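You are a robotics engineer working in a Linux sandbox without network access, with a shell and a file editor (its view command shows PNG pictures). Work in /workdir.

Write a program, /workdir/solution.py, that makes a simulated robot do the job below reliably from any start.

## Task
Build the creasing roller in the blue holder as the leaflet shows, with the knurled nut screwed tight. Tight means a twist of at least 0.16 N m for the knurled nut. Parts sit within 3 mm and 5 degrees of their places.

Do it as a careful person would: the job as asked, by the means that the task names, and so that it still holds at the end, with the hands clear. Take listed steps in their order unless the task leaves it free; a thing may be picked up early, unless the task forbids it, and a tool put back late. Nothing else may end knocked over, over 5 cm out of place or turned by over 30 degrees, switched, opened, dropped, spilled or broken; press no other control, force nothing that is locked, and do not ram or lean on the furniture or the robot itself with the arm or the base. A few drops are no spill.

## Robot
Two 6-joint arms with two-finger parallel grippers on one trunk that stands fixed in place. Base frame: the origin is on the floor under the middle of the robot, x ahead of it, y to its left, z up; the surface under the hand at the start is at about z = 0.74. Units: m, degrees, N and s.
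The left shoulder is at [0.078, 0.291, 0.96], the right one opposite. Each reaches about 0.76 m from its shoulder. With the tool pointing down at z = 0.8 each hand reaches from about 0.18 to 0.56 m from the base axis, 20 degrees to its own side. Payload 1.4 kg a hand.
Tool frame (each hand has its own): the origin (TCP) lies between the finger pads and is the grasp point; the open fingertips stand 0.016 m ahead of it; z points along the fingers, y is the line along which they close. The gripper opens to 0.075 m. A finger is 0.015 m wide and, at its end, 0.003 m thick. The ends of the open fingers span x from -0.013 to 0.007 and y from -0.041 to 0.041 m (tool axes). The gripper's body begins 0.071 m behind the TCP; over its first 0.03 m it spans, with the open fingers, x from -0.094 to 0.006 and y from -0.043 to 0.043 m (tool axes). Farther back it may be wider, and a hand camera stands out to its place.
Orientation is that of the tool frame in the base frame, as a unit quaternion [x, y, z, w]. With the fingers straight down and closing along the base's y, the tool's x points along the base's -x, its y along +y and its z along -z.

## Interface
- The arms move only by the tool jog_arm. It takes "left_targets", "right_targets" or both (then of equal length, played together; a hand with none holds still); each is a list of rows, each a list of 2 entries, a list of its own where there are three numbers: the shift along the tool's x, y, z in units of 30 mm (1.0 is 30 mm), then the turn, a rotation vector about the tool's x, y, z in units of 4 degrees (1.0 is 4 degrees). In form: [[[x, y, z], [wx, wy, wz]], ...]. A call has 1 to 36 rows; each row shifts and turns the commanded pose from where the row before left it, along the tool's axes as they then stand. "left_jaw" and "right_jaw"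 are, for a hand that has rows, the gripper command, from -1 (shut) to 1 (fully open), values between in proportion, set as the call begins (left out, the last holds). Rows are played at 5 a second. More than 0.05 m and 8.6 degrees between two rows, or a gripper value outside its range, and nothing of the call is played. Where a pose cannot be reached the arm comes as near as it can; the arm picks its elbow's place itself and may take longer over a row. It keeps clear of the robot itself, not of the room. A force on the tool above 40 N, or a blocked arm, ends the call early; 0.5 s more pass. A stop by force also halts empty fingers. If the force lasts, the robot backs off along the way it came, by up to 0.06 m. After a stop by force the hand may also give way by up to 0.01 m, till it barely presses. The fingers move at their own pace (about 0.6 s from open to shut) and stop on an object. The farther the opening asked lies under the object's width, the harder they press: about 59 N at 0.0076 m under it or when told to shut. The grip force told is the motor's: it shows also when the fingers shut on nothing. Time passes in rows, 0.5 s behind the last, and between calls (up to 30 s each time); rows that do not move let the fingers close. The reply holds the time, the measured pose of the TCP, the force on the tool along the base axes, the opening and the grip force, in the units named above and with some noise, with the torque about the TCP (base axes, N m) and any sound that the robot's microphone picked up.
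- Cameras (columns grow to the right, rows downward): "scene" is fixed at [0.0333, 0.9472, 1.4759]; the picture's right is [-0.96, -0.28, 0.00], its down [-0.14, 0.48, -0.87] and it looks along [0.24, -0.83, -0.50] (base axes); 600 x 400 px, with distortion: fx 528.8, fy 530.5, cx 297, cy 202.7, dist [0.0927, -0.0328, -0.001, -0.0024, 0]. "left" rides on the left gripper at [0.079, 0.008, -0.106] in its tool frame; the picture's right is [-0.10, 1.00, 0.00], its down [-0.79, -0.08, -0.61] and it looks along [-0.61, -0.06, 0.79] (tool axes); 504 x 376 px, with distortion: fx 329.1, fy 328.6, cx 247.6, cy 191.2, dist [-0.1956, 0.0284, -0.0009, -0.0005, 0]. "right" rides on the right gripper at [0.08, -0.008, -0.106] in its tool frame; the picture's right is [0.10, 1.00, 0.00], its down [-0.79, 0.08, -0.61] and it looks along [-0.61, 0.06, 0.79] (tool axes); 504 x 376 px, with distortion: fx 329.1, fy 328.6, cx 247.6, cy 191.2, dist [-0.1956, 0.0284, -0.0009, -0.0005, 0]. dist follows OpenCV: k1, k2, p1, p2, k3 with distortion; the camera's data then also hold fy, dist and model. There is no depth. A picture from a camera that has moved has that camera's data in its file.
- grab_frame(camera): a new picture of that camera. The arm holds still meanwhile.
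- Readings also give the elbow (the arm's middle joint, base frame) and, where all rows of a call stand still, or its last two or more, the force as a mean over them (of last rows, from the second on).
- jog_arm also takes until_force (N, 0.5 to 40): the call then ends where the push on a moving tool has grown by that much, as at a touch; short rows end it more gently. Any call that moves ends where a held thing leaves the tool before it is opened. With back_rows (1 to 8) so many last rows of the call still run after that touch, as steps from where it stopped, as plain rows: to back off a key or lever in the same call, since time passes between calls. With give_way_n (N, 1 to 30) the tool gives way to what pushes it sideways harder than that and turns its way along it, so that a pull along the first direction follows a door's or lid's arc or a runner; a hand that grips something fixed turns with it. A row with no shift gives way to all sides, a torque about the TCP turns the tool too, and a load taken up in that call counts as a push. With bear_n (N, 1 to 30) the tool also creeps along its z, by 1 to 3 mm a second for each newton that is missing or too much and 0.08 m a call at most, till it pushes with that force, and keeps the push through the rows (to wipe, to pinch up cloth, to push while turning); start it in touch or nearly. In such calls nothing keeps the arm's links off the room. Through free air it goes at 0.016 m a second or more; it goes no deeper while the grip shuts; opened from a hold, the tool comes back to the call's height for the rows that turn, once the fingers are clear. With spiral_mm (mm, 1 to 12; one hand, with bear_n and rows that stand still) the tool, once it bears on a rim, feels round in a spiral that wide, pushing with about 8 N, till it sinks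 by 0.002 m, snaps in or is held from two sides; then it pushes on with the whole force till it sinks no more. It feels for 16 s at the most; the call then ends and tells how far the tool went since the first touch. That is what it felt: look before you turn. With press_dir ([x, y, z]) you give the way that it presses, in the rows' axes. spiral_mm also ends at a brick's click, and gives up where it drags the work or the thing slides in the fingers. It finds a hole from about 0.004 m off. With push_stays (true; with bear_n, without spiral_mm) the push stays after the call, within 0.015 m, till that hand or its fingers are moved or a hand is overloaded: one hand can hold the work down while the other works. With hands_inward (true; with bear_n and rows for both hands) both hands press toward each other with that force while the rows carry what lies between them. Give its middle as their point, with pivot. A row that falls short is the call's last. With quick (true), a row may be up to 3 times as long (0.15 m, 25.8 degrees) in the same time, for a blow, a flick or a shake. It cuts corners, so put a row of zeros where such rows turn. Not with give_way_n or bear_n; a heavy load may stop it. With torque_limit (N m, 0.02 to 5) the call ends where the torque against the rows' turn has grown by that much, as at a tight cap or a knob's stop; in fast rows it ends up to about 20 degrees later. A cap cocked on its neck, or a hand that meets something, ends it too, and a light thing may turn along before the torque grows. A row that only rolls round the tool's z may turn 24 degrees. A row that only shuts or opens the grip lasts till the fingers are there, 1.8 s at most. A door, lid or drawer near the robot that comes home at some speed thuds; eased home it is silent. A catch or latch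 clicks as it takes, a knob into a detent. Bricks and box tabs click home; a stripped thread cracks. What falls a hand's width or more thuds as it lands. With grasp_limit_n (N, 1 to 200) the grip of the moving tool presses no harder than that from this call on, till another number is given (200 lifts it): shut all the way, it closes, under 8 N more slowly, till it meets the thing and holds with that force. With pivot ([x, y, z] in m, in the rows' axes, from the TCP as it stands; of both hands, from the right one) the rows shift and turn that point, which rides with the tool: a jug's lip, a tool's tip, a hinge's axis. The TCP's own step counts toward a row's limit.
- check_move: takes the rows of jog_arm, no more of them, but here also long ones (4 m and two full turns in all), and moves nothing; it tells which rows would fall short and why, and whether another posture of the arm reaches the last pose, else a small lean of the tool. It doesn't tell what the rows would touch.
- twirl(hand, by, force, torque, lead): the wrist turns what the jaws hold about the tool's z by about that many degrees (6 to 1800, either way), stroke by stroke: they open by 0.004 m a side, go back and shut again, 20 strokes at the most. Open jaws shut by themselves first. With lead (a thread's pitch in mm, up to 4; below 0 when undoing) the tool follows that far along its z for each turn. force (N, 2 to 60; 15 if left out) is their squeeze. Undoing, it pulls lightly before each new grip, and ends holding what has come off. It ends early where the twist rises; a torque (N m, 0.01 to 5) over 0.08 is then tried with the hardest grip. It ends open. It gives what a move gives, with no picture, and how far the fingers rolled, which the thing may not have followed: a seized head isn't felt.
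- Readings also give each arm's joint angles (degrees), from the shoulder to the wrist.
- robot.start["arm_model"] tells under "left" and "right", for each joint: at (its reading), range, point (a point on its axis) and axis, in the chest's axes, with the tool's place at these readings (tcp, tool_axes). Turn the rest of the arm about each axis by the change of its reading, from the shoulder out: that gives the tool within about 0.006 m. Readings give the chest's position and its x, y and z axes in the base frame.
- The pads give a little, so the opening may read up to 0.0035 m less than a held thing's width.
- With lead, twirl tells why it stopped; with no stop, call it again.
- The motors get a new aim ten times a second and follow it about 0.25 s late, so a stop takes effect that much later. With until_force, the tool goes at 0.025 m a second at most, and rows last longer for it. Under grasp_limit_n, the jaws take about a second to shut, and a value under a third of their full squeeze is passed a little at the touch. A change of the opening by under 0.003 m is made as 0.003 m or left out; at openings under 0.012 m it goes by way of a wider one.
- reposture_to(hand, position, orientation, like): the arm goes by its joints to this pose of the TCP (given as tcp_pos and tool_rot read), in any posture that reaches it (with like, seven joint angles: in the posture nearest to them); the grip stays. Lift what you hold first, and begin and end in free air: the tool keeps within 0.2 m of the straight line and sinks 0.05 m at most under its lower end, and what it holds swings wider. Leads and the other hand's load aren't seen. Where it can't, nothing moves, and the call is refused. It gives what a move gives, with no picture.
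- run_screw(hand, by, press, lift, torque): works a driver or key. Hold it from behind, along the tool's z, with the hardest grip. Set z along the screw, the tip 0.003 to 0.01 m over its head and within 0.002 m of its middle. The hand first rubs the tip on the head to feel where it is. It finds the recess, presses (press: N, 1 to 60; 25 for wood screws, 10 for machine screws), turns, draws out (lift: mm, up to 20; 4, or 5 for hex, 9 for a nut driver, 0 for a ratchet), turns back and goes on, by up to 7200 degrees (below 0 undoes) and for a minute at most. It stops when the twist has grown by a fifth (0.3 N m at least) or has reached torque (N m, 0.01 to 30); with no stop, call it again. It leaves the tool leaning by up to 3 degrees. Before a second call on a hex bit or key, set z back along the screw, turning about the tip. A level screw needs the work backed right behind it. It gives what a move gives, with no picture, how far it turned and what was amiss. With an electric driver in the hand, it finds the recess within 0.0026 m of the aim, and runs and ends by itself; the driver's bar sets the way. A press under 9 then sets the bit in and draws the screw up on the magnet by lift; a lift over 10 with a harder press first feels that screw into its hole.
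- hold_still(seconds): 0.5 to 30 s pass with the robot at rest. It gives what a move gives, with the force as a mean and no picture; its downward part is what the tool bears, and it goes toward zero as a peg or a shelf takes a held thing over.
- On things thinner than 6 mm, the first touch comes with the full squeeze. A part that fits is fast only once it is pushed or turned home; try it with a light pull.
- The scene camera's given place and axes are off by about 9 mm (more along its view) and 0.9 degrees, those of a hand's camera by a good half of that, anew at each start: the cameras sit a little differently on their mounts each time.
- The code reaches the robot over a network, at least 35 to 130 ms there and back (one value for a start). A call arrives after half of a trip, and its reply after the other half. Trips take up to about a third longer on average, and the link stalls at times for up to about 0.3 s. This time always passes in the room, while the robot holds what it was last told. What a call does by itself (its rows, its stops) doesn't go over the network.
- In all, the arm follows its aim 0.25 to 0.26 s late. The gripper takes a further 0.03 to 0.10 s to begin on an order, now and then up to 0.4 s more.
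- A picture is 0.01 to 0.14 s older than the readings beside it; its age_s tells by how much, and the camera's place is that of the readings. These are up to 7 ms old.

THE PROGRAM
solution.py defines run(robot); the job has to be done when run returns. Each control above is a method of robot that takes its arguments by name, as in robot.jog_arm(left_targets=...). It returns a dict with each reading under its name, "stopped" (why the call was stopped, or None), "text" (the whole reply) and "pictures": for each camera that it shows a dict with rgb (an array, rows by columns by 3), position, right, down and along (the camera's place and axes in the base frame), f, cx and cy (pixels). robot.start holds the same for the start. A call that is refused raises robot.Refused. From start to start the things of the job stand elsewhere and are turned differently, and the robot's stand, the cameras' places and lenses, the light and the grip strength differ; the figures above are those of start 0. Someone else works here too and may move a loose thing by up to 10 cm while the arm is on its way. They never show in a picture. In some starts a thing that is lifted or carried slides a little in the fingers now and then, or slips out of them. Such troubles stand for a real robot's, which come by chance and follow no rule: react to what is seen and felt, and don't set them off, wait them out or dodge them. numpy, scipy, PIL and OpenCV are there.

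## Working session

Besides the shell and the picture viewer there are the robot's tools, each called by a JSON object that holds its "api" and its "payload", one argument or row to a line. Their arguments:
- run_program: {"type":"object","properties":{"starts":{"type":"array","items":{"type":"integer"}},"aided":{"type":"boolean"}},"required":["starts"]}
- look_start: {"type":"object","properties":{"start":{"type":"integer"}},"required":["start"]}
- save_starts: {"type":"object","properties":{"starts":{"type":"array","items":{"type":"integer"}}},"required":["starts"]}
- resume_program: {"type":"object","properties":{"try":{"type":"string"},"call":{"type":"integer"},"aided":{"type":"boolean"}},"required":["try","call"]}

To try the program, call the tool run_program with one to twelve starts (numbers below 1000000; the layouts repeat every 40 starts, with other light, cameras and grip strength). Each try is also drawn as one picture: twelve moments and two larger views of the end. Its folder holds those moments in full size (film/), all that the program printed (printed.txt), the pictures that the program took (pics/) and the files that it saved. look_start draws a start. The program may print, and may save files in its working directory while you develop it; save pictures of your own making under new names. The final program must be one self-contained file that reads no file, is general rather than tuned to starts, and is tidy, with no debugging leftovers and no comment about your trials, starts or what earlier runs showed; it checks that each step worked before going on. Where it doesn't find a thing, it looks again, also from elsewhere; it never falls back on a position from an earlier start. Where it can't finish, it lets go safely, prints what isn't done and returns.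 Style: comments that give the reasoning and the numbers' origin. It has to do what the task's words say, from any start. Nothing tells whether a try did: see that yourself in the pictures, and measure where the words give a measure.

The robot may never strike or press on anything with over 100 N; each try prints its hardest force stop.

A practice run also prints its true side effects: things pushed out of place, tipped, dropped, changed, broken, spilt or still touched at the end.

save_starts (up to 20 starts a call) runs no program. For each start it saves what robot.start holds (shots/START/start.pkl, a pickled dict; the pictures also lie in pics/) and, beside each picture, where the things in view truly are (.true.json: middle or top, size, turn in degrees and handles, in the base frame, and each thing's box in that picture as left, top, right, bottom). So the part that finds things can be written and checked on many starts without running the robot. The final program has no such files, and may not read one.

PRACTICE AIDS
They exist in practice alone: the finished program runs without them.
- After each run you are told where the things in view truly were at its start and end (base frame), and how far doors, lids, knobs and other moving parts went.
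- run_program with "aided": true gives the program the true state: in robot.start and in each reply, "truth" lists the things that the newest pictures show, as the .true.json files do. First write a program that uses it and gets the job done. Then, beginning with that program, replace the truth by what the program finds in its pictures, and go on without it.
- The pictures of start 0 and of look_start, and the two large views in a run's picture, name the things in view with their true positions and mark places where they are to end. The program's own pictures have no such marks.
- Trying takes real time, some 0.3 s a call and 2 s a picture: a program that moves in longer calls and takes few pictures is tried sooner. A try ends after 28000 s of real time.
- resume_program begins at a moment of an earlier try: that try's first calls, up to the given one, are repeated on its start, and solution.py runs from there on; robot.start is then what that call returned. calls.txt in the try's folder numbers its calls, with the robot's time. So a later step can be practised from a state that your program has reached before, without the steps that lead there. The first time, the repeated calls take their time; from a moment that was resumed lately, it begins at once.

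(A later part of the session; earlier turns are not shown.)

{"api": "run_program", "payload": {
  "starts": [300,228,202,204,218,260,220,242],
  "aided": true
}}

```text
start 300: the program ran to its end; ended at 268 s after 155 calls; force stops 0; side effects: none; picture: runs/051_start300/film.png
truly, at the start (base frame, m): steel spindle middle [0.554, 0.139, 0.824], turned -128.0 degrees; feed wheel middle [0.593, -0.013, 0.749], turned -32.0 degrees; short spacer middle [0.486, -0.24, 0.748], turned 53.0 degrees; creasing wheel middle [0.411, -0.111, 0.747], turned -89.0 degrees; long spacer middle [0.326, 0.117, 0.756], turned 139.0 degrees; creasing wheel middle [0.588, -0.117, 0.747], turned -144.0 degrees; steel collar middle [0.462, -0.358, 0.746], turned 175.0 degrees; knurled nut middle [0.453, 0.097, 0.747], turned 166.0 degrees; gusset envelope bottom flap middle [0.333, 0.45, 0.741], turned to 0.0 degrees (shut 90.0, open 0.0); gusset envelope bottom gusset middle [0.381, 0.45, 0.741], turned to 0.0 degrees (shut 90.0, open 0.0); gusset envelope middle [0.449, 0.45, 0.741], turned -90.0 degrees; gusset envelope right gusset middle [0.449, 0.36, 0.741], turned to -0.0 degrees (shut 90.0, open 0.0); gusset envelope right flap middle [0.449, 0.331, 0.741], turned to -0.0 degrees (shut 90.0, open 0.0); gusset envelope left gusset middle [0.449, 0.54, 0.741], turned to -0.0 degrees (shut 90.0, open 0.0); gusset envelope left flap middle [0.449, 0.569, 0.741], turned to -0.0 degrees (shut 90.0, open 0.0); gusset envelope top gusset middle [0.519, 0.45, 0.741], turned to 0.0 degrees (shut 90.0, open 0.0)
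truly, at the end (base frame, m): steel spindle middle [0.487, -0.05, 0.828], turned 178.0 degrees; feed wheel middle [0.593, -0.013, 0.749], turned -32.0 degrees; short spacer middle [0.486, -0.24, 0.748], turned 53.0 degrees; creasing wheel middle [0.411, -0.111, 0.747], turned -89.0 degrees; long spacer middle [0.326, 0.117, 0.756], turned 139.0 degrees; creasing wheel middle [0.588, -0.117, 0.747], turned -144.0 degrees; steel collar middle [0.462, -0.358, 0.746], turned 175.0 degrees; knurled nut middle [0.453, 0.097, 0.747], turned 166.0 degrees; gusset envelope bottom flap middle [0.333, 0.45, 0.741], turned to 0.0 degrees (shut 90.0, open 0.0); gusset envelope bottom gusset middle [0.381, 0.45, 0.741], turned to 0.0 degrees (shut 90.0, open 0.0); gusset envelope right gusset middle [0.449, 0.36, 0.741], turned to -0.0 degrees (shut 90.0, open 0.0); gusset envelope right flap middle [0.449, 0.331, 0.741], turned to -0.0 degrees (shut 90.0, open 0.0); gusset envelope middle [0.449, 0.45, 0.741], turned -90.0 degrees; gusset envelope left gusset middle [0.449, 0.54, 0.741], turned to -0.0 degrees (shut 90.0, open 0.0); gusset envelope left flap middle [0.449, 0.569, 0.741], turned to -0.0 degrees (shut 90.0, open 0.0); gusset envelope top gusset middle [0.519, 0.45, 0.741], turned to 0.0 degrees (shut 90.0, open 0.0)
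truly, parts that move: gusset envelope bottom flap turns from 90 (shut) to 0 (open) degrees: 0 at the start, 0 to 0 on the way, 0 at the end; gusset envelope bottom gusset turns from 90 (shut) to 0 (open) degrees: 0 at the start, 0 to 0 on the way, 0 at the end; gusset envelope right gusset turns from 90 (shut) to 0 (open) degrees: -0 at the start, -0 to -0 on the way, -0 at the end; gusset envelope right flap turns from 90 (shut) to 0 (open) degrees: -0 at the start, -0 to -0 on the way, -0 at the end; gusset envelope left gusset turns from 90 (shut) to 0 (open) degrees: -0 at the start, -0 to -0 on the way, -0 at the end; gusset envelope left flap turns from 90 (shut) to 0 (open) degrees: -0 at the start, -0 to -0 on the way, -0 at the end; gusset envelope top gusset turns from 90 (shut) to 0 (open) degrees: 0 at the start, 0 to 0 on the way, 0 at the end; gusset envelope top flap turns from 90 (shut) to 0 (open) degrees: 0 at the start, 0 to 0 on the way, 0 at the end
Trying again: the spindle slid back into its block.
The creasing roller is built and its nut is tight.

start 228: the program ran to its end; ended at 201 s after 110 calls; force stops 0; side effects: none; picture: runs/051_start228/film.png
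truly, at the start (base frame, m): steel spindle middle [0.533, 0.095, 0.824], turned -81.0 degrees; feed wheel middle [0.326, 0.067, 0.749], turned 170.0 degrees; short spacer middle [0.568, -0.104, 0.748], turned -70.0 degrees; creasing wheel middle [0.464, -0.222, 0.747], turned -176.0 degrees; long spacer middle [0.406, -0.017, 0.756], turned -157.0 degrees; creasing wheel middle [0.332, -0.101, 0.747], turned -172.0 degrees; steel collar middle [0.531, -0.194, 0.746], turned 115.0 degrees; knurled nut middle [0.476, -0.135, 0.747], turned -86.0 degrees; spindle block middle [0.533, 0.095, 0.755], turned -81.0 degrees; gusset envelope right flap middle [0.449, 0.331, 0.741], turned to -0.0 degrees (shut 90.0, open 0.0); gusset envelope right gusset middle [0.449, 0.36, 0.741], turned to -0.0 degrees (shut 90.0, open 0.0); gusset envelope bottom flap middle [0.333, 0.45, 0.741], turned to 0.0 degrees (shut 90.0, open 0.0); gusset envelope bottom gusset middle [0.381, 0.45, 0.741], turned to 0.0 degrees (shut 90.0, open 0.0); gusset envelope middle [0.449, 0.45, 0.741], turned -90.0 degrees
truly, at the end (base frame, m): steel spindle middle [0.364, -0.027, 0.75], turned -119.0 degrees; feed wheel middle [0.326, 0.067, 0.749], turned 170.0 degrees; short spacer middle [0.568, -0.104, 0.748], turned -70.0 degrees; creasing wheel middle [0.464, -0.222, 0.747], turned -176.0 degrees; long spacer middle [0.406, -0.017, 0.756], turned -157.0 degrees; creasing wheel middle [0.332, -0.101, 0.747], turned -172.0 degrees; steel collar middle [0.531, -0.194, 0.746], turned 115.0 degrees; knurled nut middle [0.476, -0.135, 0.747], turned -86.0 degrees; gusset envelope bottom flap middle [0.333, 0.45, 0.741], turned to 0.0 degrees (shut 90.0, open 0.0); gusset envelope bottom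 gusset middle [0.381, 0.45, 0.741], turned to 0.0 degrees (shut 90.0, open 0.0); gusset envelope right gusset middle [0.449, 0.36, 0.741], turned to -0.0 degrees (shut 90.0, open 0.0); gusset envelope right flap middle [0.449, 0.331, 0.741], turned to -0.0 degrees (shut 90.0, open 0.0); gusset envelope middle [0.449, 0.45, 0.741], turned -90.0 degrees; gusset envelope left gusset middle [0.449, 0.54, 0.741], turned to -0.0 degrees (shut 90.0, open 0.0); gusset envelope top gusset middle [0.519, 0.45, 0.741], turned to 0.0 degrees (shut 90.0, open 0.0); gusset envelope top flap middle [0.554, 0.45, 0.741], turned to 0.0 degrees (shut 90.0, open 0.0)
truly, parts that move: gusset envelope right flap turns from 90 (shut) to 0 (open) degrees: -0 at the start, -0 to -0 on the way, -0 at the end; gusset envelope right gusset turns from 90 (shut) to 0 (open) degrees: -0 at the start, -0 to -0 on the way, -0 at the end; gusset envelope bottom flap turns from 90 (shut) to 0 (open) degrees: 0 at the start, 0 to 0 on the way, 0 at the end; gusset envelope bottom gusset turns from 90 (shut) to 0 (open) degrees: 0 at the start, 0 to 0 on the way, 0 at the end; gusset envelope top gusset turns from 90 (shut) to 0 (open) degrees: 0 at the start, 0 to 0 on the way, 0 at the end; gusset envelope top flap turns from 90 (shut) to 0 (open) degrees: 0 at the start, 0 to 0 on the way, 0 at the end; gusset envelope left gusset turns from 90 (shut) to 0 (open) degrees: -0 at the start, -0 to -0 on the way, -0 at the end; gusset envelope left flap turns from 90 (shut) to 0 (open) degrees: -0 at the start, -0 to -0 on the way, -0 at the end
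Could not put the spindle into the holder: the spindle could not be carried to the holder.
Not done: put the spindle into the holder; put the feed wheel on; put the short spacer on; put the creasing wheel on; put the long spacer on; put the creasing wheel on; put the steel collar on; put the knurled nut on; screw the nut tight; take the hands away.

start 202: the program ran to its end; ended at 172 s after 98 calls; force stops 0; side effects: none; picture: runs/051_start202/film.png
truly, at the start (base frame, m): steel spindle middle [0.478, 0.198, 0.824], turned -96.0 degrees; feed wheel middle [0.583, 0.308, 0.749], turned 139.0 degrees; short spacer middle [0.52, 0.014, 0.748], turned 72.0 degrees; creasing wheel middle [0.587, 0.036, 0.747], turned 38.0 degrees; long spacer middle [0.364, 0.291, 0.756], turned -38.0 degrees; creasing wheel middle [0.392, 0.112, 0.747], turned -31.0 degrees; steel collar middle [0.514, -0.092, 0.746], turned 49.0 degrees; knurled nut middle [0.582, 0.169, 0.747], turned -149.0 degrees; spindle block middle [0.478, 0.198, 0.755], turned -96.0 degrees; gusset envelope right flap middle [0.449, 0.481, 0.741], turned to -0.0 degrees (shut 90.0, open 0.0); gusset envelope right gusset middle [0.449, 0.51, 0.741], turned to -0.0 degrees (shut 90.0, open 0.0); gusset envelope bottom flap middle [0.333, 0.6, 0.741], turned to 0.0 degrees (shut 90.0, open 0.0); gusset envelope bottom gusset middle [0.381, 0.6, 0.741], turned to 0.0 degrees (shut 90.0, open 0.0)
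truly, at the end (base frame, m): steel spindle middle [0.487, 0.1, 0.828], turned -90.0 degrees; feed wheel middle [0.583, 0.308, 0.749], turned 139.0 degrees; short spacer middle [0.52, 0.014, 0.748], turned 72.0 degrees; creasing wheel middle [0.587, 0.036, 0.747], turned 38.0 degrees; long spacer middle [0.364, 0.291, 0.756], turned -38.0 degrees; creasing wheel middle [0.392, 0.112, 0.747], turned -31.0 degrees; steel collar middle [0.514, -0.092, 0.746], turned 49.0 degrees; knurled nut middle [0.582, 0.169, 0.747], turned -149.0 degrees; spindle block middle [0.472, 0.199, 0.755], turned -96.0 degrees
truly, parts that move: gusset envelope right flap turns from 90 (shut) to 0 (open) degrees: -0 at the start, -0 to -0 on the way, -0 at the end; gusset envelope right gusset turns from 90 (shut) to 0 (open) degrees: -0 at the start, -0 to -0 on the way, -0 at the end; gusset envelope bottom flap turns from 90 (shut) to 0 (open) degrees: 0 at the start, 0 to 0 on the way, 0 at the end; gusset envelope bottom gusset turns from 90 (shut) to 0 (open) degrees: 0 at the start, 0 to 0 on the way, 0 at the end; gusset envelope top gusset turns from 90 (shut) to 0 (open) degrees: 0 at the start, 0 to 0 on the way, 0 at the end; gusset envelope top flap turns from 90 (shut) to 0 (open) degrees: 0 at the start, 0 to 0 on the way, 0 at the end; gusset envelope left gusset turns from 90 (shut) to 0 (open) degrees: -0 at the start, -0 to -0 on the way, -0 at the end
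Trying again: the spindle slid back into its block.
The creasing roller is built and its nut is tight.

start 204: the program ran to its end; ended at 178 s after 101 calls; force stops 0; side effects: none; picture: runs/051_start204/film.png
truly, at the start (base frame, m): steel spindle middle [0.401, 0.296, 0.824], turned -124.0 degrees; feed wheel middle [0.405, 0.202, 0.749], turned -165.0 degrees; short spacer middle [0.494, -0.12, 0.748], turned -178.0 degrees; creasing wheel middle [0.41, -0.223, 0.747], turned -147.0 degrees; long spacer middle [0.506, 0.065, 0.756], turned -69.0 degrees; creasing wheel middle [0.589, 0.117, 0.747], turned -80.0 degrees; steel collar middle [0.545, -0.035, 0.746], turned 174.0 degrees; knurled nut middle [0.3, 0.133, 0.747], turned -86.0 degrees; spindle block middle [0.401, 0.296, 0.755], turned -124.0 degrees; gusset envelope right flap middle [0.399, 0.481, 0.741], turned to -0.0 degrees (shut 90.0, open 0.0); gusset envelope right gusset middle [0.399, 0.51, 0.741], turned to -0.0 degrees (shut 90.0, open 0.0); gusset envelope bottom gusset middle [0.331, 0.6, 0.741], turned to 0.0 degrees (shut 90.0, open 0.0); gusset envelope middle [0.399, 0.6, 0.741], turned -90.0 degrees; gusset envelope bottom flap middle [0.283, 0.6, 0.741], turned to 0.0 degrees (shut 90.0, open 0.0); gusset envelope top gusset middle [0.469, 0.6, 0.741], turned to 0.0 degrees (shut 90.0, open 0.0)
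truly, at the end (base frame, m): steel spindle middle [0.437, 0.101, 0.828], turned 180.0 degrees; feed wheel middle [0.405, 0.202, 0.749], turned -165.0 degrees; short spacer middle [0.494, -0.12, 0.748], turned -178.0 degrees; creasing wheel middle [0.41, -0.223, 0.747], turned -147.0 degrees; long spacer middle [0.506, 0.065, 0.756], turned -69.0 degrees; creasing wheel middle [0.589, 0.117, 0.747], turned -80.0 degrees; steel collar middle [0.545, -0.035, 0.746], turned 174.0 degrees; knurled nut middle [0.3, 0.133, 0.747], turned -86.0 degrees; spindle block middle [0.397, 0.296, 0.755], turned -124.0 degrees; gusset envelope bottom flap middle [0.283, 0.6, 0.741], turned to 0.0 degrees (shut 90.0, open 0.0); gusset envelope bottom gusset middle [0.331, 0.6, 0.741], turned to 0.0 degrees (shut 90.0, open 0.0); gusset envelope middle [0.399, 0.6, 0.741], turned -90.0 degrees; gusset envelope top gusset middle [0.469, 0.6, 0.741], turned to 0.0 degrees (shut 90.0, open 0.0); gusset envelope top flap middle [0.504, 0.6, 0.741], turned to 0.0 degrees (shut 90.0, open 0.0); gusset envelope left gusset middle [0.399, 0.69, 0.741], turned to -0.0 degrees (shut 90.0, open 0.0); gusset envelope left flap middle [0.399, 0.719, 0.741], turned to -0.0 degrees (shut 90.0, open 0.0)
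truly, parts that move: gusset envelope right flap turns from 90 (shut) to 0 (open) degrees: -0 at the start, -0 to -0 on the way, -0 at the end; gusset envelope right gusset turns from 90 (shut) to 0 (open) degrees: -0 at the start, -0 to -0 on the way, -0 at the end; gusset envelope bottom gusset turns from 90 (shut) to 0 (open) degrees: 0 at the start, 0 to 0 on the way, 0 at the end; gusset envelope bottom flap turns from 90 (shut) to 0 (open) degrees: 0 at the start, 0 to 0 on the way, 0 at the end; gusset envelope top gusset turns from 90 (shut) to 0 (open) degrees: 0 at the start, 0 to 0 on the way, 0 at the end; gusset envelope top flap turns from 90 (shut) to 0 (open) degrees: 0 at the start, 0 to 0 on the way, 0 at the end; gusset envelope tab turns from 90 (shut) to 0 (open) degrees: 0 at the start, 0 to 0 on the way, 0 at the end; gusset envelope left gusset turns from 90 (shut) to 0 (open) degrees: -0 at the start, -0 to -0 on the way, -0 at the end
Trying again: the spindle slid back into its block.
The creasing roller is built and its nut is tight.

start 218: the program ran to its end; ended at 150 s after 83 calls; force stops 0; side effects: none; picture: runs/051_start218/film.png
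truly, at the start (base frame, m): steel spindle middle [0.457, 0.147, 0.824], turned -88.0 degrees; feed wheel middle [0.331, 0.166, 0.749], turned 117.0 degrees; short spacer middle [0.559, -0.152, 0.748], turned -92.0 degrees; creasing wheel middle [0.517, -0.009, 0.747], turned 38.0 degrees; long spacer middle [0.365, 0.243, 0.756], turned -115.0 degrees; creasing wheel middle [0.489, 0.067, 0.747], turned -85.0 degrees; steel collar middle [0.204, -0.006, 0.746], turned 21.0 degrees; knurled nut middle [0.305, 0.049, 0.747], turned 63.0 degrees; spindle block middle [0.457, 0.147, 0.755], turned -88.0 degrees; gusset envelope right flap middle [0.349, 0.381, 0.741], turned to -0.0 degrees (shut 90.0, open 0.0); gusset envelope right gusset middle [0.349, 0.41, 0.741], turned to -0.0 degrees (shut 90.0, open 0.0); gusset envelope middle [0.349, 0.5, 0.741], turned -90.0 degrees; gusset envelope bottom gusset middle [0.281, 0.5, 0.741], turned to 0.0 degrees (shut 90.0, open 0.0); gusset envelope top gusset middle [0.419, 0.5, 0.741], turned to 0.0 degrees (shut 90.0, open 0.0); gusset envelope bottom flap middle [0.233, 0.5, 0.741], turned to 0.0 degrees (shut 90.0, open 0.0); gusset envelope top flap middle [0.455, 0.5, 0.741], turned to 0.0 degrees (shut 90.0, open 0.0)
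truly, at the end (base frame, m): steel spindle middle [0.387, 0.0, 0.828], turned -90.0 degrees; feed wheel middle [0.331, 0.166, 0.749], turned 117.0 degrees; short spacer middle [0.559, -0.152, 0.748], turned -92.0 degrees; creasing wheel middle [0.517, -0.009, 0.747], turned 38.0 degrees; long spacer middle [0.365, 0.243, 0.756], turned -115.0 degrees; creasing wheel middle [0.489, 0.067, 0.747], turned -85.0 degrees; steel collar middle [0.204, -0.006, 0.746], turned 21.0 degrees; knurled nut middle [0.305, 0.049, 0.747], turned 63.0 degrees; gusset envelope right flap middle [0.349, 0.381, 0.741], turned to -0.0 degrees (shut 90.0, open 0.0); gusset envelope right gusset middle [0.349, 0.41, 0.741], turned to -0.0 degrees (shut 90.0, open 0.0); gusset envelope bottom flap middle [0.233, 0.5, 0.741], turned to 0.0 degrees (shut 90.0, open 0.0); gusset envelope bottom gusset middle [0.281, 0.5, 0.741], turned to 0.0 degrees (shut 90.0, open 0.0); gusset envelope middle [0.349, 0.5, 0.741], turned -90.0 degrees; gusset envelope top gusset middle [0.419, 0.5, 0.741], turned to 0.0 degrees (shut 90.0, open 0.0); gusset envelope top flap middle [0.455, 0.5, 0.741], turned to 0.0 degrees (shut 90.0, open 0.0); gusset envelope tab middle [0.492, 0.5, 0.741], turned to 0.0 degrees (shut 90.0, open 0.0)
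truly, parts that move: gusset envelope right flap turns from 90 (shut) to 0 (open) degrees: -0 at the start, -0 to -0 on the way, -0 at the end; gusset envelope right gusset turns from 90 (shut) to 0 (open) degrees: -0 at the start, -0 to -0 on the way, -0 at the end; gusset envelope bottom gusset turns from 90 (shut) to 0 (open) degrees: 0 at the start, 0 to 0 on the way, 0 at the end; gusset envelope top gusset turns from 90 (shut) to 0 (open) degrees: 0 at the start, 0 to 0 on the way, 0 at the end; gusset envelope bottom flap turns from 90 (shut) to 0 (open) degrees: 0 at the start, 0 to 0 on the way, 0 at the end; gusset envelope top flap turns from 90 (shut) to 0 (open) degrees: 0 at the start, 0 to 0 on the way, 0 at the end; gusset envelope tab turns from 90 (shut) to 0 (open) degrees: 0 at the start, 0 to 0 on the way, 0 at the end; gusset envelope left gusset turns from 90 (shut) to 0 (open) degrees: -0 at the start, -0 to -0 on the way, -0 at the end
The creasing roller is built and its nut is tight.

start 260: the program ran to its end; ended at 264 s after 143 calls; force stops 0; side effects: none; picture: runs/051_start260/film.png
truly, at the start (base frame, m): steel spindle middle [0.554, 0.139, 0.824], turned -128.0 degrees; feed wheel middle [0.593, -0.013, 0.749], turned -32.0 degrees; short spacer middle [0.486, -0.24, 0.748], turned 53.0 degrees; creasing wheel middle [0.411, -0.111, 0.747], turned -89.0 degrees; long spacer middle [0.326, 0.117, 0.756], turned 139.0 degrees; creasing wheel middle [0.588, -0.117, 0.747], turned -144.0 degrees; steel collar middle [0.462, -0.358, 0.746], turned 175.0 degrees; knurled nut middle [0.453, 0.097, 0.747], turned 166.0 degrees; spindle block middle [0.554, 0.139, 0.755], turned -128.0 degrees;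 gusset envelope right flap middle [0.449, 0.331, 0.741], turned to -0.0 degrees (shut 90.0, open 0.0); gusset envelope right gusset middle [0.449, 0.36, 0.741], turned to -0.0 degrees (shut 90.0, open 0.0); gusset envelope bottom flap middle [0.333, 0.45, 0.741], turned to 0.0 degrees (shut 90.0, open 0.0); gusset envelope bottom gusset middle [0.381, 0.45, 0.741], turned to 0.0 degrees (shut 90.0, open 0.0); gusset envelope middle [0.449, 0.45, 0.741], turned -90.0 degrees
truly, at the end (base frame, m): steel spindle middle [0.307, 0.006, 0.816], turned -172.0 degrees; feed wheel middle [0.593, -0.013, 0.749], turned -32.0 degrees; short spacer middle [0.486, -0.24, 0.748], turned 53.0 degrees; creasing wheel middle [0.411, -0.111, 0.747], turned -89.0 degrees; long spacer middle [0.326, 0.117, 0.756], turned 139.0 degrees; creasing wheel middle [0.588, -0.117, 0.747], turned -144.0 degrees; steel collar middle [0.462, -0.358, 0.746], turned 175.0 degrees; knurled nut middle [0.453, 0.097, 0.747], turned 166.0 degrees; gusset envelope bottom flap middle [0.333, 0.45, 0.741], turned to 0.0 degrees (shut 90.0, open 0.0); gusset envelope bottom gusset middle [0.381, 0.45, 0.741], turned to 0.0 degrees (shut 90.0, open 0.0); gusset envelope right gusset middle [0.449, 0.36, 0.741], turned to -0.0 degrees (shut 90.0, open 0.0); gusset envelope right flap middle [0.449, 0.331, 0.741], turned to -0.0 degrees (shut 90.0, open 0.0); gusset envelope middle [0.449, 0.45, 0.741], turned -90.0 degrees; gusset envelope left gusset middle [0.449, 0.54, 0.741], turned to -0.0 degrees (shut 90.0, open 0.0); gusset envelope left flap middle [0.449, 0.569, 0.741], turned to -0.0 degrees (shut 90.0, open 0.0); gusset envelope top gusset middle [0.519, 0.45, 0.741], turned to 0.0 degrees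 (shut 90.0, open 0.0)
truly, parts that move: gusset envelope right flap turns from 90 (shut) to 0 (open) degrees: -0 at the start, -0 to -0 on the way, -0 at the end; gusset envelope right gusset turns from 90 (shut) to 0 (open) degrees: -0 at the start, -0 to -0 on the way, -0 at the end; gusset envelope bottom flap turns from 90 (shut) to 0 (open) degrees: 0 at the start, 0 to 0 on the way, 0 at the end; gusset envelope bottom gusset turns from 90 (shut) to 0 (open) degrees: 0 at the start, 0 to 0 on the way, 0 at the end; gusset envelope top gusset turns from 90 (shut) to 0 (open) degrees: 0 at the start, 0 to 0 on the way, 0 at the end; gusset envelope top flap turns from 90 (shut) to 0 (open) degrees: 0 at the start, 0 to 0 on the way, 0 at the end; gusset envelope tab turns from 90 (shut) to 0 (open) degrees: 0 at the start, 0 to 0 on the way, 0 at the end; gusset envelope left gusset turns from 90 (shut) to 0 (open) degrees: -0 at the start, -0 to -0 on the way, -0 at the end
Could not put the spindle into the holder: the spindle could not be carried to the holder.
Not done: put the spindle into the holder; put the feed wheel on; put the short spacer on; put the creasing wheel on; put the long spacer on; put the creasing wheel on; put the steel collar on; put the knurled nut on; screw the nut tight; take the hands away.

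start 220: the program ran to its end; ended at 181 s after 102 calls; force stops 0; side effects: none; picture: runs/051_start220/film.png
truly, at the start (base frame, m): steel spindle middle [0.554, 0.139, 0.824], turned -128.0 degrees; feed wheel middle [0.593, -0.013, 0.749], turned -32.0 degrees; short spacer middle [0.486, -0.24, 0.748], turned 53.0 degrees; creasing wheel middle [0.411, -0.111, 0.747], turned -89.0 degrees; long spacer middle [0.326, 0.117, 0.756], turned 139.0 degrees; creasing wheel middle [0.588, -0.117, 0.747], turned -144.0 degrees; steel collar middle [0.462, -0.358, 0.746], turned 175.0 degrees; knurled nut middle [0.453, 0.097, 0.747], turned 166.0 degrees; spindle block middle [0.554, 0.139, 0.755], turned -128.0 degrees; gusset envelope right flap middle [0.449, 0.331, 0.741], turned to -0.0 degrees (shut 90.0, open 0.0); gusset envelope right gusset middle [0.449, 0.36, 0.741], turned to -0.0 degrees (shut 90.0, open 0.0)
truly, at the end (base frame, m): steel spindle middle [0.487, -0.05, 0.828], turned 179.0 degrees; feed wheel middle [0.593, -0.013, 0.749], turned -32.0 degrees; short spacer middle [0.486, -0.24, 0.748], turned 53.0 degrees; creasing wheel middle [0.411, -0.111, 0.747], turned -89.0 degrees; long spacer middle [0.326, 0.117, 0.756], turned 139.0 degrees; creasing wheel middle [0.588, -0.117, 0.747], turned -144.0 degrees; steel collar middle [0.462, -0.358, 0.746], turned 175.0 degrees; knurled nut middle [0.453, 0.097, 0.747], turned 166.0 degrees; gusset envelope right gusset middle [0.449, 0.36, 0.741], turned to -0.0 degrees (shut 90.0, open 0.0); gusset envelope right flap middle [0.449, 0.331, 0.741], turned to -0.0 degrees (shut 90.0, open 0.0); gusset envelope top gusset middle [0.519, 0.45, 0.741],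 turned to 0.0 degrees (shut 90.0, open 0.0); gusset envelope top flap middle [0.555, 0.45, 0.741], turned to 0.0 degrees (shut 90.0, open 0.0); spindle block middle [0.55, 0.155, 0.755], turned -133.0 degrees
truly, parts that move: gusset envelope right flap turns from 90 (shut) to 0 (open) degrees: -0 at the start, -0 to -0 on the way, -0 at the end; gusset envelope right gusset turns from 90 (shut) to 0 (open) degrees: -0 at the start, -0 to -0 on the way, -0 at the end; gusset envelope bottom flap turns from 90 (shut) to 0 (open) degrees: 0 at the start, 0 to 0 on the way, 0 at the end; gusset envelope bottom gusset turns from 90 (shut) to 0 (open) degrees: 0 at the start, 0 to 0 on the way, 0 at the end; gusset envelope top gusset turns from 90 (shut) to 0 (open) degrees: 0 at the start, 0 to 0 on the way, 0 at the end; gusset envelope top flap turns from 90 (shut) to 0 (open) degrees: 0 at the start, 0 to 0 on the way, 0 at the end; gusset envelope tab turns from 90 (shut) to 0 (open) degrees: 0 at the start, 0 to 0 on the way, 0 at the end; gusset envelope left gusset turns from 90 (shut) to 0 (open) degrees: -0 at the start, -0 to -0 on the way, -0 at the end
Trying again: the spindle slid back into its block.
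The creasing roller is built and its nut is tight.

start 242: the program ran to its end; ended at 118 s after 54 calls; force stops 0; side effects: none; picture: runs/051_start242/film.png
truly, at the start (base frame, m): steel spindle middle [0.478, 0.198, 0.824], turned -96.0 degrees; feed wheel middle [0.583, 0.308, 0.749], turned 139.0 degrees; short spacer middle [0.52, 0.014, 0.748], turned 72.0 degrees; creasing wheel middle [0.587, 0.036, 0.747], turned 38.0 degrees; long spacer middle [0.364, 0.291, 0.756], turned -38.0 degrees; creasing wheel middle [0.392, 0.112, 0.747], turned -31.0 degrees; steel collar middle [0.514, -0.092, 0.746], turned 49.0 degrees; knurled nut middle [0.582, 0.169, 0.747], turned -149.0 degrees; spindle block middle [0.478, 0.198, 0.755], turned -96.0 degrees; gusset envelope right flap middle [0.449, 0.481, 0.741], turned to -0.0 degrees (shut 90.0, open 0.0); gusset envelope right gusset middle [0.449, 0.51, 0.741], turned to -0.0 degrees (shut 90.0, open 0.0)
truly, at the end (base frame, m): steel spindle middle [0.526, 0.135, 0.767], turned -128.0 degrees; feed wheel middle [0.583, 0.308, 0.749], turned 139.0 degrees; short spacer middle [0.52, 0.014, 0.748], turned 72.0 degrees; creasing wheel middle [0.587, 0.036, 0.747], turned 38.0 degrees; long spacer middle [0.364, 0.291, 0.756], turned -38.0 degrees; creasing wheel middle [0.392, 0.112, 0.747], turned -31.0 degrees; steel collar middle [0.514, -0.092, 0.746], turned 49.0 degrees; knurled nut middle [0.582, 0.169, 0.747], turned -149.0 degrees; spindle block middle [0.476, 0.198, 0.755], turned -96.0 degrees
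truly, parts that move: gusset envelope right flap turns from 90 (shut) to 0 (open) degrees: -0 at the start, -0 to -0 on the way, -0 at the end; gusset envelope right gusset turns from 90 (shut) to 0 (open) degrees: -0 at the start, -0 to -0 on the way, -0 at the end; gusset envelope top flap turns from 90 (shut) to 0 (open) degrees: 0 at the start, 0 to 0 on the way, 0 at the end; gusset envelope top gusset turns from 90 (shut) to 0 (open) degrees: 0 at the start, 0 to 0 on the way, 0 at the end; gusset envelope bottom flap turns from 90 (shut) to 0 (open) degrees: 0 at the start, 0 to 0 on the way, 0 at the end; gusset envelope bottom gusset turns from 90 (shut) to 0 (open) degrees: 0 at the start, 0 to 0 on the way, 0 at the end; gusset envelope left gusset turns from 90 (shut) to 0 (open) degrees: -0 at the start, -0 to -0 on the way, -0 at the end
Trying again: the spindle slid back into its block.
Could not put the spindle into the holder: the spindle slipped out of the fingers.
Not done: put the spindle into the holder; put the feed wheel on; put the short spacer on; put the creasing wheel on; put the long spacer on; put the creasing wheel on; put the steel collar on; put the knurled nut on; screw the nut tight; take the hands away.
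```

```bash
cd /workdir; for r in 228 242 260 300 220 202; do echo == $r; grep -v "stray" runs/051_start$r/notes.txt | sed -n '/grasp/,/checkpoint 1/p' | head -26 | cut -c1-140; done
```

```text
== 228
43   grasp 0.011 0.012 50.0
44   held [ 0.73  0.2  -0.29 -0.   -0.01] 0.9 at [533.82  98.16 747.01] [([0.533, 0.096, 0.824], 0, -81.0)]
46   held [ 0.02  0.02  0.   -0.    0.01] 0.85 at [527.93 100.75 784.52] [([0.529, 0.098, 0.862], 1, -81.0)]
47   held [ 0.01  0.01  0.   -0.    0.03] 0.825 at [527.92 100.81 784.58] [([0.529, 0.098, 0.862], 1, -81.0)]
49   held [ 0.    0.01  0.   -0.    0.02] 0.95 at [520.32  64.49 796.84] [([0.52, 0.062, 0.874], 0, -83.0)]
53   MADE SLIDE ('drop', 5, 0.025) 0.0103
54   held [ -0.13   0.64 -18.44  24.76   0.01] 0.275 at [505.06   6.96 792.54] [([0.501, 0.007, 0.816], 2, -87.0)]
56   held [ -0.21   0.42 -25.19  17.31   0.01] 0.375 at [503.94   7.11 796.04] [([0.499, 0.007, 0.82], 2, -86.0)]
58   held [  0.02   1.01 -34.27  11.69  -0.  ] 0.4 at [503.53   7.32 803.44] [([0.499, 0.007, 0.827], 2, -86.0)]
60   held [ -0.05   1.08 -35.15  11.25   0.  ] 0.35 at [501.67   8.32 809.08] [([0.497, 0.007, 0.833], 2, -86.0)]
62   held [ -0.02  -0.4  -14.71  27.16   0.  ] 0.325 at [502.02   7.28 817.74] [([0.498, 0.007, 0.842], 2, -86.0)]
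64   held [ -0.07   0.58 -25.83  17.79   0.  ] 0.325 at [502.39   6.93 828.76] [([0.498, 0.006, 0.853], 2, -86.0)]
66   held [ -0.04  -2.98 -48.93   9.48  -0.  ] 0.25 at [502.03   6.27 836.8 ] [([0.498, 0.006, 0.861], 2, -86.0)]
68   held [ 0.21 -0.18 23.09 59.08 -0.01] 0.25 at [502.     6.11 845.02] [([0.497, 0.006, 0.869], 2, -86.0)]
70   held [ -0.03  -1.92 -97.02  -7.67  -0.  ] 0.45 at [501.69   5.73 853.12] [([0.497, 0.006, 0.877], 2, -86.0)]
72   held [  0.49   0.58  28.53 -11.28  -0.01] 0.35 at [504.16   3.08 866.14] [([0.499, 0.004, 0.89], 2, -86.0)]
74   held [ -0.02  -1.11 -86.06  -5.7   -0.  ] 0.475 at [495.25   7.58 859.22] [([0.491, 0.007, 0.883], 2, -86.0)]
76   held [  0.16   0.98  15.28 -21.41   0.01] 0.25 at [498.85   4.8  877.71] [([0.494, 0.005, 0.901], 2, -86.0)]
78   held [ -0.15   0.34  14.03 -25.02   0.02] 0.4 at [491.61   9.14 877.77] [([0.487, 0.01, 0.902], 2, -86.0)]
80   held [ -0.13   1.28  14.27 -23.1    0.02] 0.325 at [494.19   7.1  887.43] [([0.489, 0.008, 0.911], 1, -86.0)]
82   held [  0.     0.97   4.24 -24.86   0.02] 0.275 at [490.33   9.61 891.35] [([0.485, 0.01, 0.915], 1, -86.0)]
84   held [ -0.18  -1.25 -11.87 -27.63   0.  ] 0.25 at [495.17   6.57 898.66] [([0.489, 0.008, 0.922], 2, -86.0)]
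86   held [ 0.2   0.78 22.24 16.12 -0.01] 0.35 at [495.23   7.94 914.32] [([0.492, 0.005, 0.939], 2, -86.0)]
88   held [  0.16  -0.57 -10.64 -20.07  -0.02] 0.4 at [498.31   5.24 903.55] [([0.494, 0.004, 0.927], 3, -86.0)]
90   held [ 0.59 -0.98  6.88  5.81 -0.04] 0.225 at [499.35   3.7  924.27] [([0.493, 0.004, 0.947], 5, -86.0)]
92   held [-0.08  1.1  12.5  13.98  0.01] 0.4 at [497.1    4.83 928.08] [([0.491, 0.006, 0.951], 4, -86.0)]
== 242
45   grasp 0.0109 0.012 58.5
46   held [ 0.48 -0.02 -0.36 -0.   -0.01] 0.925 at [476.62 194.39 747.47] [([0.478, 0.198, 0.824], 1, -96.0)]
49   MADE SLIDE ('drop', 2, 0) 0.0
50   held [  0.06  -1.9  -58.35 -11.29  -0.01] 0.4 at [477.09 194.66 794.04] [([0.526, 0.135, 0.767], 107, -128.0)]
== 260
47   grasp 0.0112 0.012 51.6
48   held [ 0.34  0.31  0.15 -0.    0.  ] 0.8 at [553.26 140.4  747.66] [([0.554, 0.139, 0.824], 0, -128.0)]
50   held [ 0.03 -0.01  0.   -0.    0.02] 0.675 at [545.63 142.69 785.26] [([0.549, 0.141, 0.862], 2, -128.0)]
51   held [ 0.01 -0.    0.   -0.    0.02] 0.675 at [545.62 142.72 785.33] [([0.549, 0.141, 0.862], 2, -128.0)]
53   held [-0.03 -0.05  0.   -0.    0.01] 0.825 at [534.71 106.88 795.63] [([0.537, 0.105, 0.872], 1, -138.0)]
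56   MADE SLIDE ('drop', 5, 0) 0.0088
57   held [ -0.1   -0.13 -57.7    1.27   0.01] 0.525 at [528.91  67.24 738.47] [([0.529, 0.066, 0.816], 0, -150.0)]
59   held [ 0.    0.11 -1.17 -0.4  -0.  ] 0.5 at [525.17  69.66 788.84] [([0.526, 0.068, 0.868], 1, -150.0)]
61   held [-0.02 -0.02  1.3   0.4   0.  ] 0.525 at [511.26  32.65 792.3 ] [([0.512, 0.031, 0.87], 1, -161.0)]
63   held [ 0.01 -0.02  0.   -0.    0.03] 0.6 at [497.43  -8.74 790.23] [([0.498, -0.01, 0.868], 0, -171.0)]
65   held [0.01 0.05 0.75 0.24 0.  ] 0.55 at [486.16 -47.12 785.08] [([0.488, -0.048, 0.863], 0, 179.0)]
68   held [-0.   -0.01  0.    0.    0.01] 0.6 at [485.17 -49.16 775.97] [([0.486, -0.048, 0.853], 0, 179.0)]
70   aimed [-0.67  0.45  2.03]
77   felt [  4.57  -5.71 -23.9 ]
78   held [ 0.01 -0.39  0.1   3.53 -0.  ] 0.4 at [491.28 -56.84 751.92] [([0.486, -0.049, 0.829], 1, 180.0)]
79   held [-0.   -0.49 -0.41  3.28 -0.  ] 0.375 at [491.02 -56.56 752.02] [([0.486, -0.049, 0.829], 1, 180.0)]
81   held [-0.   -0.44 -0.5   3.33 -0.  ] 0.4 at [490.62 -56.16 751.89] [([0.486, -0.049, 0.828], 1, 179.0)]
83   held [ 0.01 -0.37  0.1   3.51 -0.  ] 0.425 at [490.29 -55.88 751.84] [([0.486, -0.049, 0.828], 1, 179.0)]
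85   held [-0.01 -0.36 -1.18  2.97 -0.  ] 0.45 at [489.18 -53.47 751.78] [([0.487, -0.049, 0.828], 0, 179.0)]
87   held [-0.   -0.33 -1.07  2.99 -0.  ] 0.4 at [490.24 -56.02 755.27] [([0.487, -0.05, 0.832], 0, 178.0)]
89   held [-0.01 -0.26 -0.6   3.13 -0.  ] 0.4 at [489.27 -53.66 763.46] [([0.487, -0.05, 0.84], 0, 178.0)]
91   held [-0.02 -0.19  0.17  3.43  0.  ] 0.375 at [490.   -55.68 772.15] [([0.487, -0.05, 0.849], 0, 178.0)]
93   held [-0.01 -0.15  0.41  3.53  0.  ] 0.375 at [476.43 -40.94 776.28] [([0.477, -0.04, 0.854], 3, 178.0)]
95   held [-0.01 -0.18  0.03  3.38 -0.  ] 0.375 at [478.98 -43.7  784.03] [([0.478, -0.04, 0.861], 3, 178.0)]
97   held [-0.02 -0.17  0.08  3.38  0.  ] 0.35 at [477.86 -39.   790.24] [([0.478, -0.038, 0.868], 3, 179.0)]
99   held [-0.01 -0.17  0.51  3.55  0.  ] 0.325 at [479.17 -40.93 799.9 ] [([0.478, -0.038, 0.877], 3, 179.0)]
== 300
40   grasp 0.0109 0.012 52.4
41   held [ 0.1  -0.17  0.07 -0.    0.  ] 0.875 at [553.2  139.54 747.72] [([0.554, 0.139, 0.824], 0, -128.0)]
44   MADE SLIDE ('early', 0.03) 0.0112
46   held [ -0.14  -0.33 -31.44  -2.33   0.01] 0.875 at [551.26 140.66 756.47] [([0.551, 0.14, 0.835], 1, -128.0)]
55 spindle left 1.78 25
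64   grasp 0.0109 0.012 52.7
65   held [-0.28 -0.63 -0.78 -0.   -0.02] 0.825 at [550.62 140.86 747.07] [([0.551, 0.14, 0.824], 0, -128.0)]
67   held [-0.03 -0.02  0.   -0.    0.01] 0.85 at [541.44 144.03 778.69] [([0.545, 0.143, 0.856], 2, -128.0)]
68   held [ 0.02  0.    0.   -0.    0.  ] 0.8 at [541.43 143.98 778.74] [([0.545, 0.143, 0.856], 2, -128.0)]
70   held [-0.05  0.03 -0.   -0.   -0.01] 0.875 at [542.07 143.97 794.58] [([0.545, 0.143, 0.872], 2, -128.0)]
72   held [-0.1   0.01 -1.07 -0.51  0.  ] 0.85 at [533.34 108.93 793.01] [([0.535, 0.108, 0.871], 2, -143.0)]
74   held [ 0.05  0.01  0.   -0.    0.01] 0.95 at [521.55  70.86 792.39] [([0.523, 0.07, 0.87], 1, -154.0)]
76   held [-0.03  0.    0.   -0.    0.  ] 0.875 at [510.42  31.27 789.39] [([0.512, 0.03, 0.867], 1, -164.0)]
78   held [-0.07 -0.    0.   -0.    0.02] 0.875 at [498.13  -8.75 790.12] [([0.499, -0.01, 0.868], 1, -175.0)]
80   held [-0.06  0.    0.   -0.    0.01] 0.8 at [487.65 -49.91 787.36] [([0.488, -0.05, 0.865], 1, 174.0)]
83   held [ 0.01 -0.01  0.   -0.    0.02] 0.825 at [486.46 -49.66 776.48] [([0.487, -0.049, 0.854], 1, 174.0)]
84   aimed [-0.53  0.33  2.41]
91   felt [ 1.35 -5.26 -4.62]
95   held [-0.45 -0.07  0.95  2.95  0.03] 0.85 at [486.58 -50.86 771.88] [([0.489, -0.052, 0.849], 2, 175.0)]
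96   held [-0.01  0.02  0.   -0.    0.01] 0.85 at [486.48 -50.96 771.92] [([0.489, -0.052, 0.849], 2, 175.0)]
98   held [-0.03 -0.    0.   -0.    0.02] 0.875 at [486.32 -50.6  772.19] [([0.49, -0.053, 0.849], 3, 174.0)]
100   held [ 0.    0.06 -0.   -0.   -0.01] 0.825 at [478.98 -39.62 782.5 ] [([0.485, -0.046, 0.859], 6, 174.0)]
102   held [ 0.03  0.05 -0.   -0.   -0.  ] 0.825 at [479.07 -39.18 794.96] [([0.485, -0.046, 0.871], 6, 174.0)]
104   held [ 0.01 -0.07  0.   -0.    0.02] 0.875 at [491.9    7.61 785.89] [([0.498, 0.002, 0.862], 6, -173.0)]
106   held [ 0.01  0.03  0.   -0.    0.  ] 0.9 at [508.2   50.87 790.9 ] [([0.514, 0.047, 0.868], 5, -160.0)]
108   held [-0.02  0.02  0.   -0.    0.02] 0.875 at [522.9   98.45 788.91] [([0.528, 0.096, 0.865], 4, -147.0)]
== 220
40   grasp 0.0112 0.012 51.9
41   held [ 0.19  0.15 -0.2  -0.   -0.  ] 0.925 at [553.49 138.53 747.64] [([0.554, 0.138, 0.824], 0, -128.0)]
44   MADE SLIDE ('early', 0.02) 0.0112
46   held [  0.02  -0.44 -18.83  -3.7   -0.  ] 0.775 at [551.39 140.26 765.01] [([0.551, 0.14, 0.843], 1, -128.0)]
54 spindle left 1.8 25
59   second sight spindle block True 0.9 [ 5.88  7.44 -0.   -0.   -0.03]
63   grasp 0.0112 0.012 52.0
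64   held [ 0.43 -0.22  0.05 -0.    0.  ] 0.875 at [555.72 152.7  747.47] [([0.556, 0.153, 0.824], 0, -133.0)]
66   held [-0.08 -0.08  0.   -0.    0.03] 0.875 at [546.55 155.73 781.02] [([0.55, 0.155, 0.858], 2, -133.0)]
67   held [ 0.   -0.01  0.   -0.    0.03] 0.85 at [546.61 155.65 781.03] [([0.55, 0.155, 0.858], 2, -133.0)]
69   held [ 0.    0.06  0.   -0.    0.03] 0.925 at [549.76 155.01 798.77] [([0.552, 0.155, 0.876], 2, -133.0)]
71   held [ 0.04 -0.03  0.   -0.    0.03] 0.925 at [537.14 117.69 790.49] [([0.54, 0.117, 0.867], 2, -142.0)]
73   held [-0.04  0.07 -0.   -0.   -0.01] 0.9 at [525.12  77.84 794.18] [([0.527, 0.077, 0.871], 1, -151.0)]
75   held [-0.02 -0.04  0.   -0.    0.02] 0.85 at [512.42  36.15 789.37] [([0.514, 0.034, 0.866], 1, -161.0)]
77   held [ 0.04 -0.05  0.   -0.    0.04] 0.95 at [500.67  -7.66 789.73] [([0.501, -0.009, 0.867], 1, -171.0)]
79   held [-0.09 -0.01  0.   -0.    0.02] 0.925 at [485.21 -51.23 789.99] [([0.486, -0.051, 0.867], 0, 179.0)]
83   held [-0.01 -0.01  0.   -0.    0.03] 0.85 at [484.76 -50.39 777.46] [([0.486, -0.051, 0.855], 1, 179.0)]
87   aimed [ 0.12 -0.08  4.7 ]
96   held [ 0.03 -0.02  0.   -0.    0.02] 0.9 at [486.45 -50.27 751.96] [([0.487, -0.05, 0.829], 0, 179.0)]
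99   sits spindle 1.0 1.0 [([0.487, -0.05, 0.828], 0, 179.0)]
99 checkpoint 1 None
== 202
45   grasp 0.0109 0.012 58.0
46   held [-0.18 -0.15 -0.24 -0.   -0.01] 0.875 at [476.71 194.68 747.48] [([0.478, 0.198, 0.824], 0, -96.0)]
49   MADE SLIDE ('early', 0.038) 0.0108
51   held [  0.06   0.13 -39.93  -1.78  -0.  ] 0.875 at [475.51 194.96 753.37] [([0.477, 0.198, 0.83], 1, -96.0)]
58 spindle left 1.03 15
68   grasp 0.0109 0.012 57.8
69   held [-1.47 -0.3  -0.13 -0.   -0.  ] 0.825 at [474.46 195.52 747.79] [([0.476, 0.199, 0.824], 0, -96.0)]
71   held [-0.03  0.09 -0.   -0.   -0.03] 0.775 at [468.24 196.72 785.35] [([0.472, 0.199, 0.862], 2, -96.0)]
72   held [ 0.01  0.03 -0.   -0.   -0.03] 0.825 at [468.21 196.77 785.42] [([0.472, 0.199, 0.862], 2, -96.0)]
74   held [ 0.02  0.   -0.   -0.   -0.  ] 0.825 at [475.96 163.56 793.64] [([0.479, 0.167, 0.87], 1, -94.0)]
76   held [ 0.02 -0.04  0.   -0.    0.02] 0.875 at [480.54 130.36 791.33] [([0.483, 0.134, 0.868], 0, -92.0)]
78   held [-0.    0.03  0.   -0.    0.01] 0.875 at [484.63  96.71 788.97] [([0.487, 0.1, 0.866], 0, -90.0)]
82   held [-0.01  0.05 -0.   -0.   -0.  ] 0.9 at [485.12  97.02 775.29] [([0.487, 0.1, 0.852], 0, -90.0)]
82   aimed [0.23 0.37 1.29]
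92   held [ 0.01  0.05  0.   -0.    0.  ] 0.9 at [485.55  96.13 751.44] [([0.487, 0.1, 0.828], 0, -90.0)]
95   sits spindle 1.0 1.0 [([0.487, 0.1, 0.828], 0, -90.0)]
95 checkpoint 1 None
```

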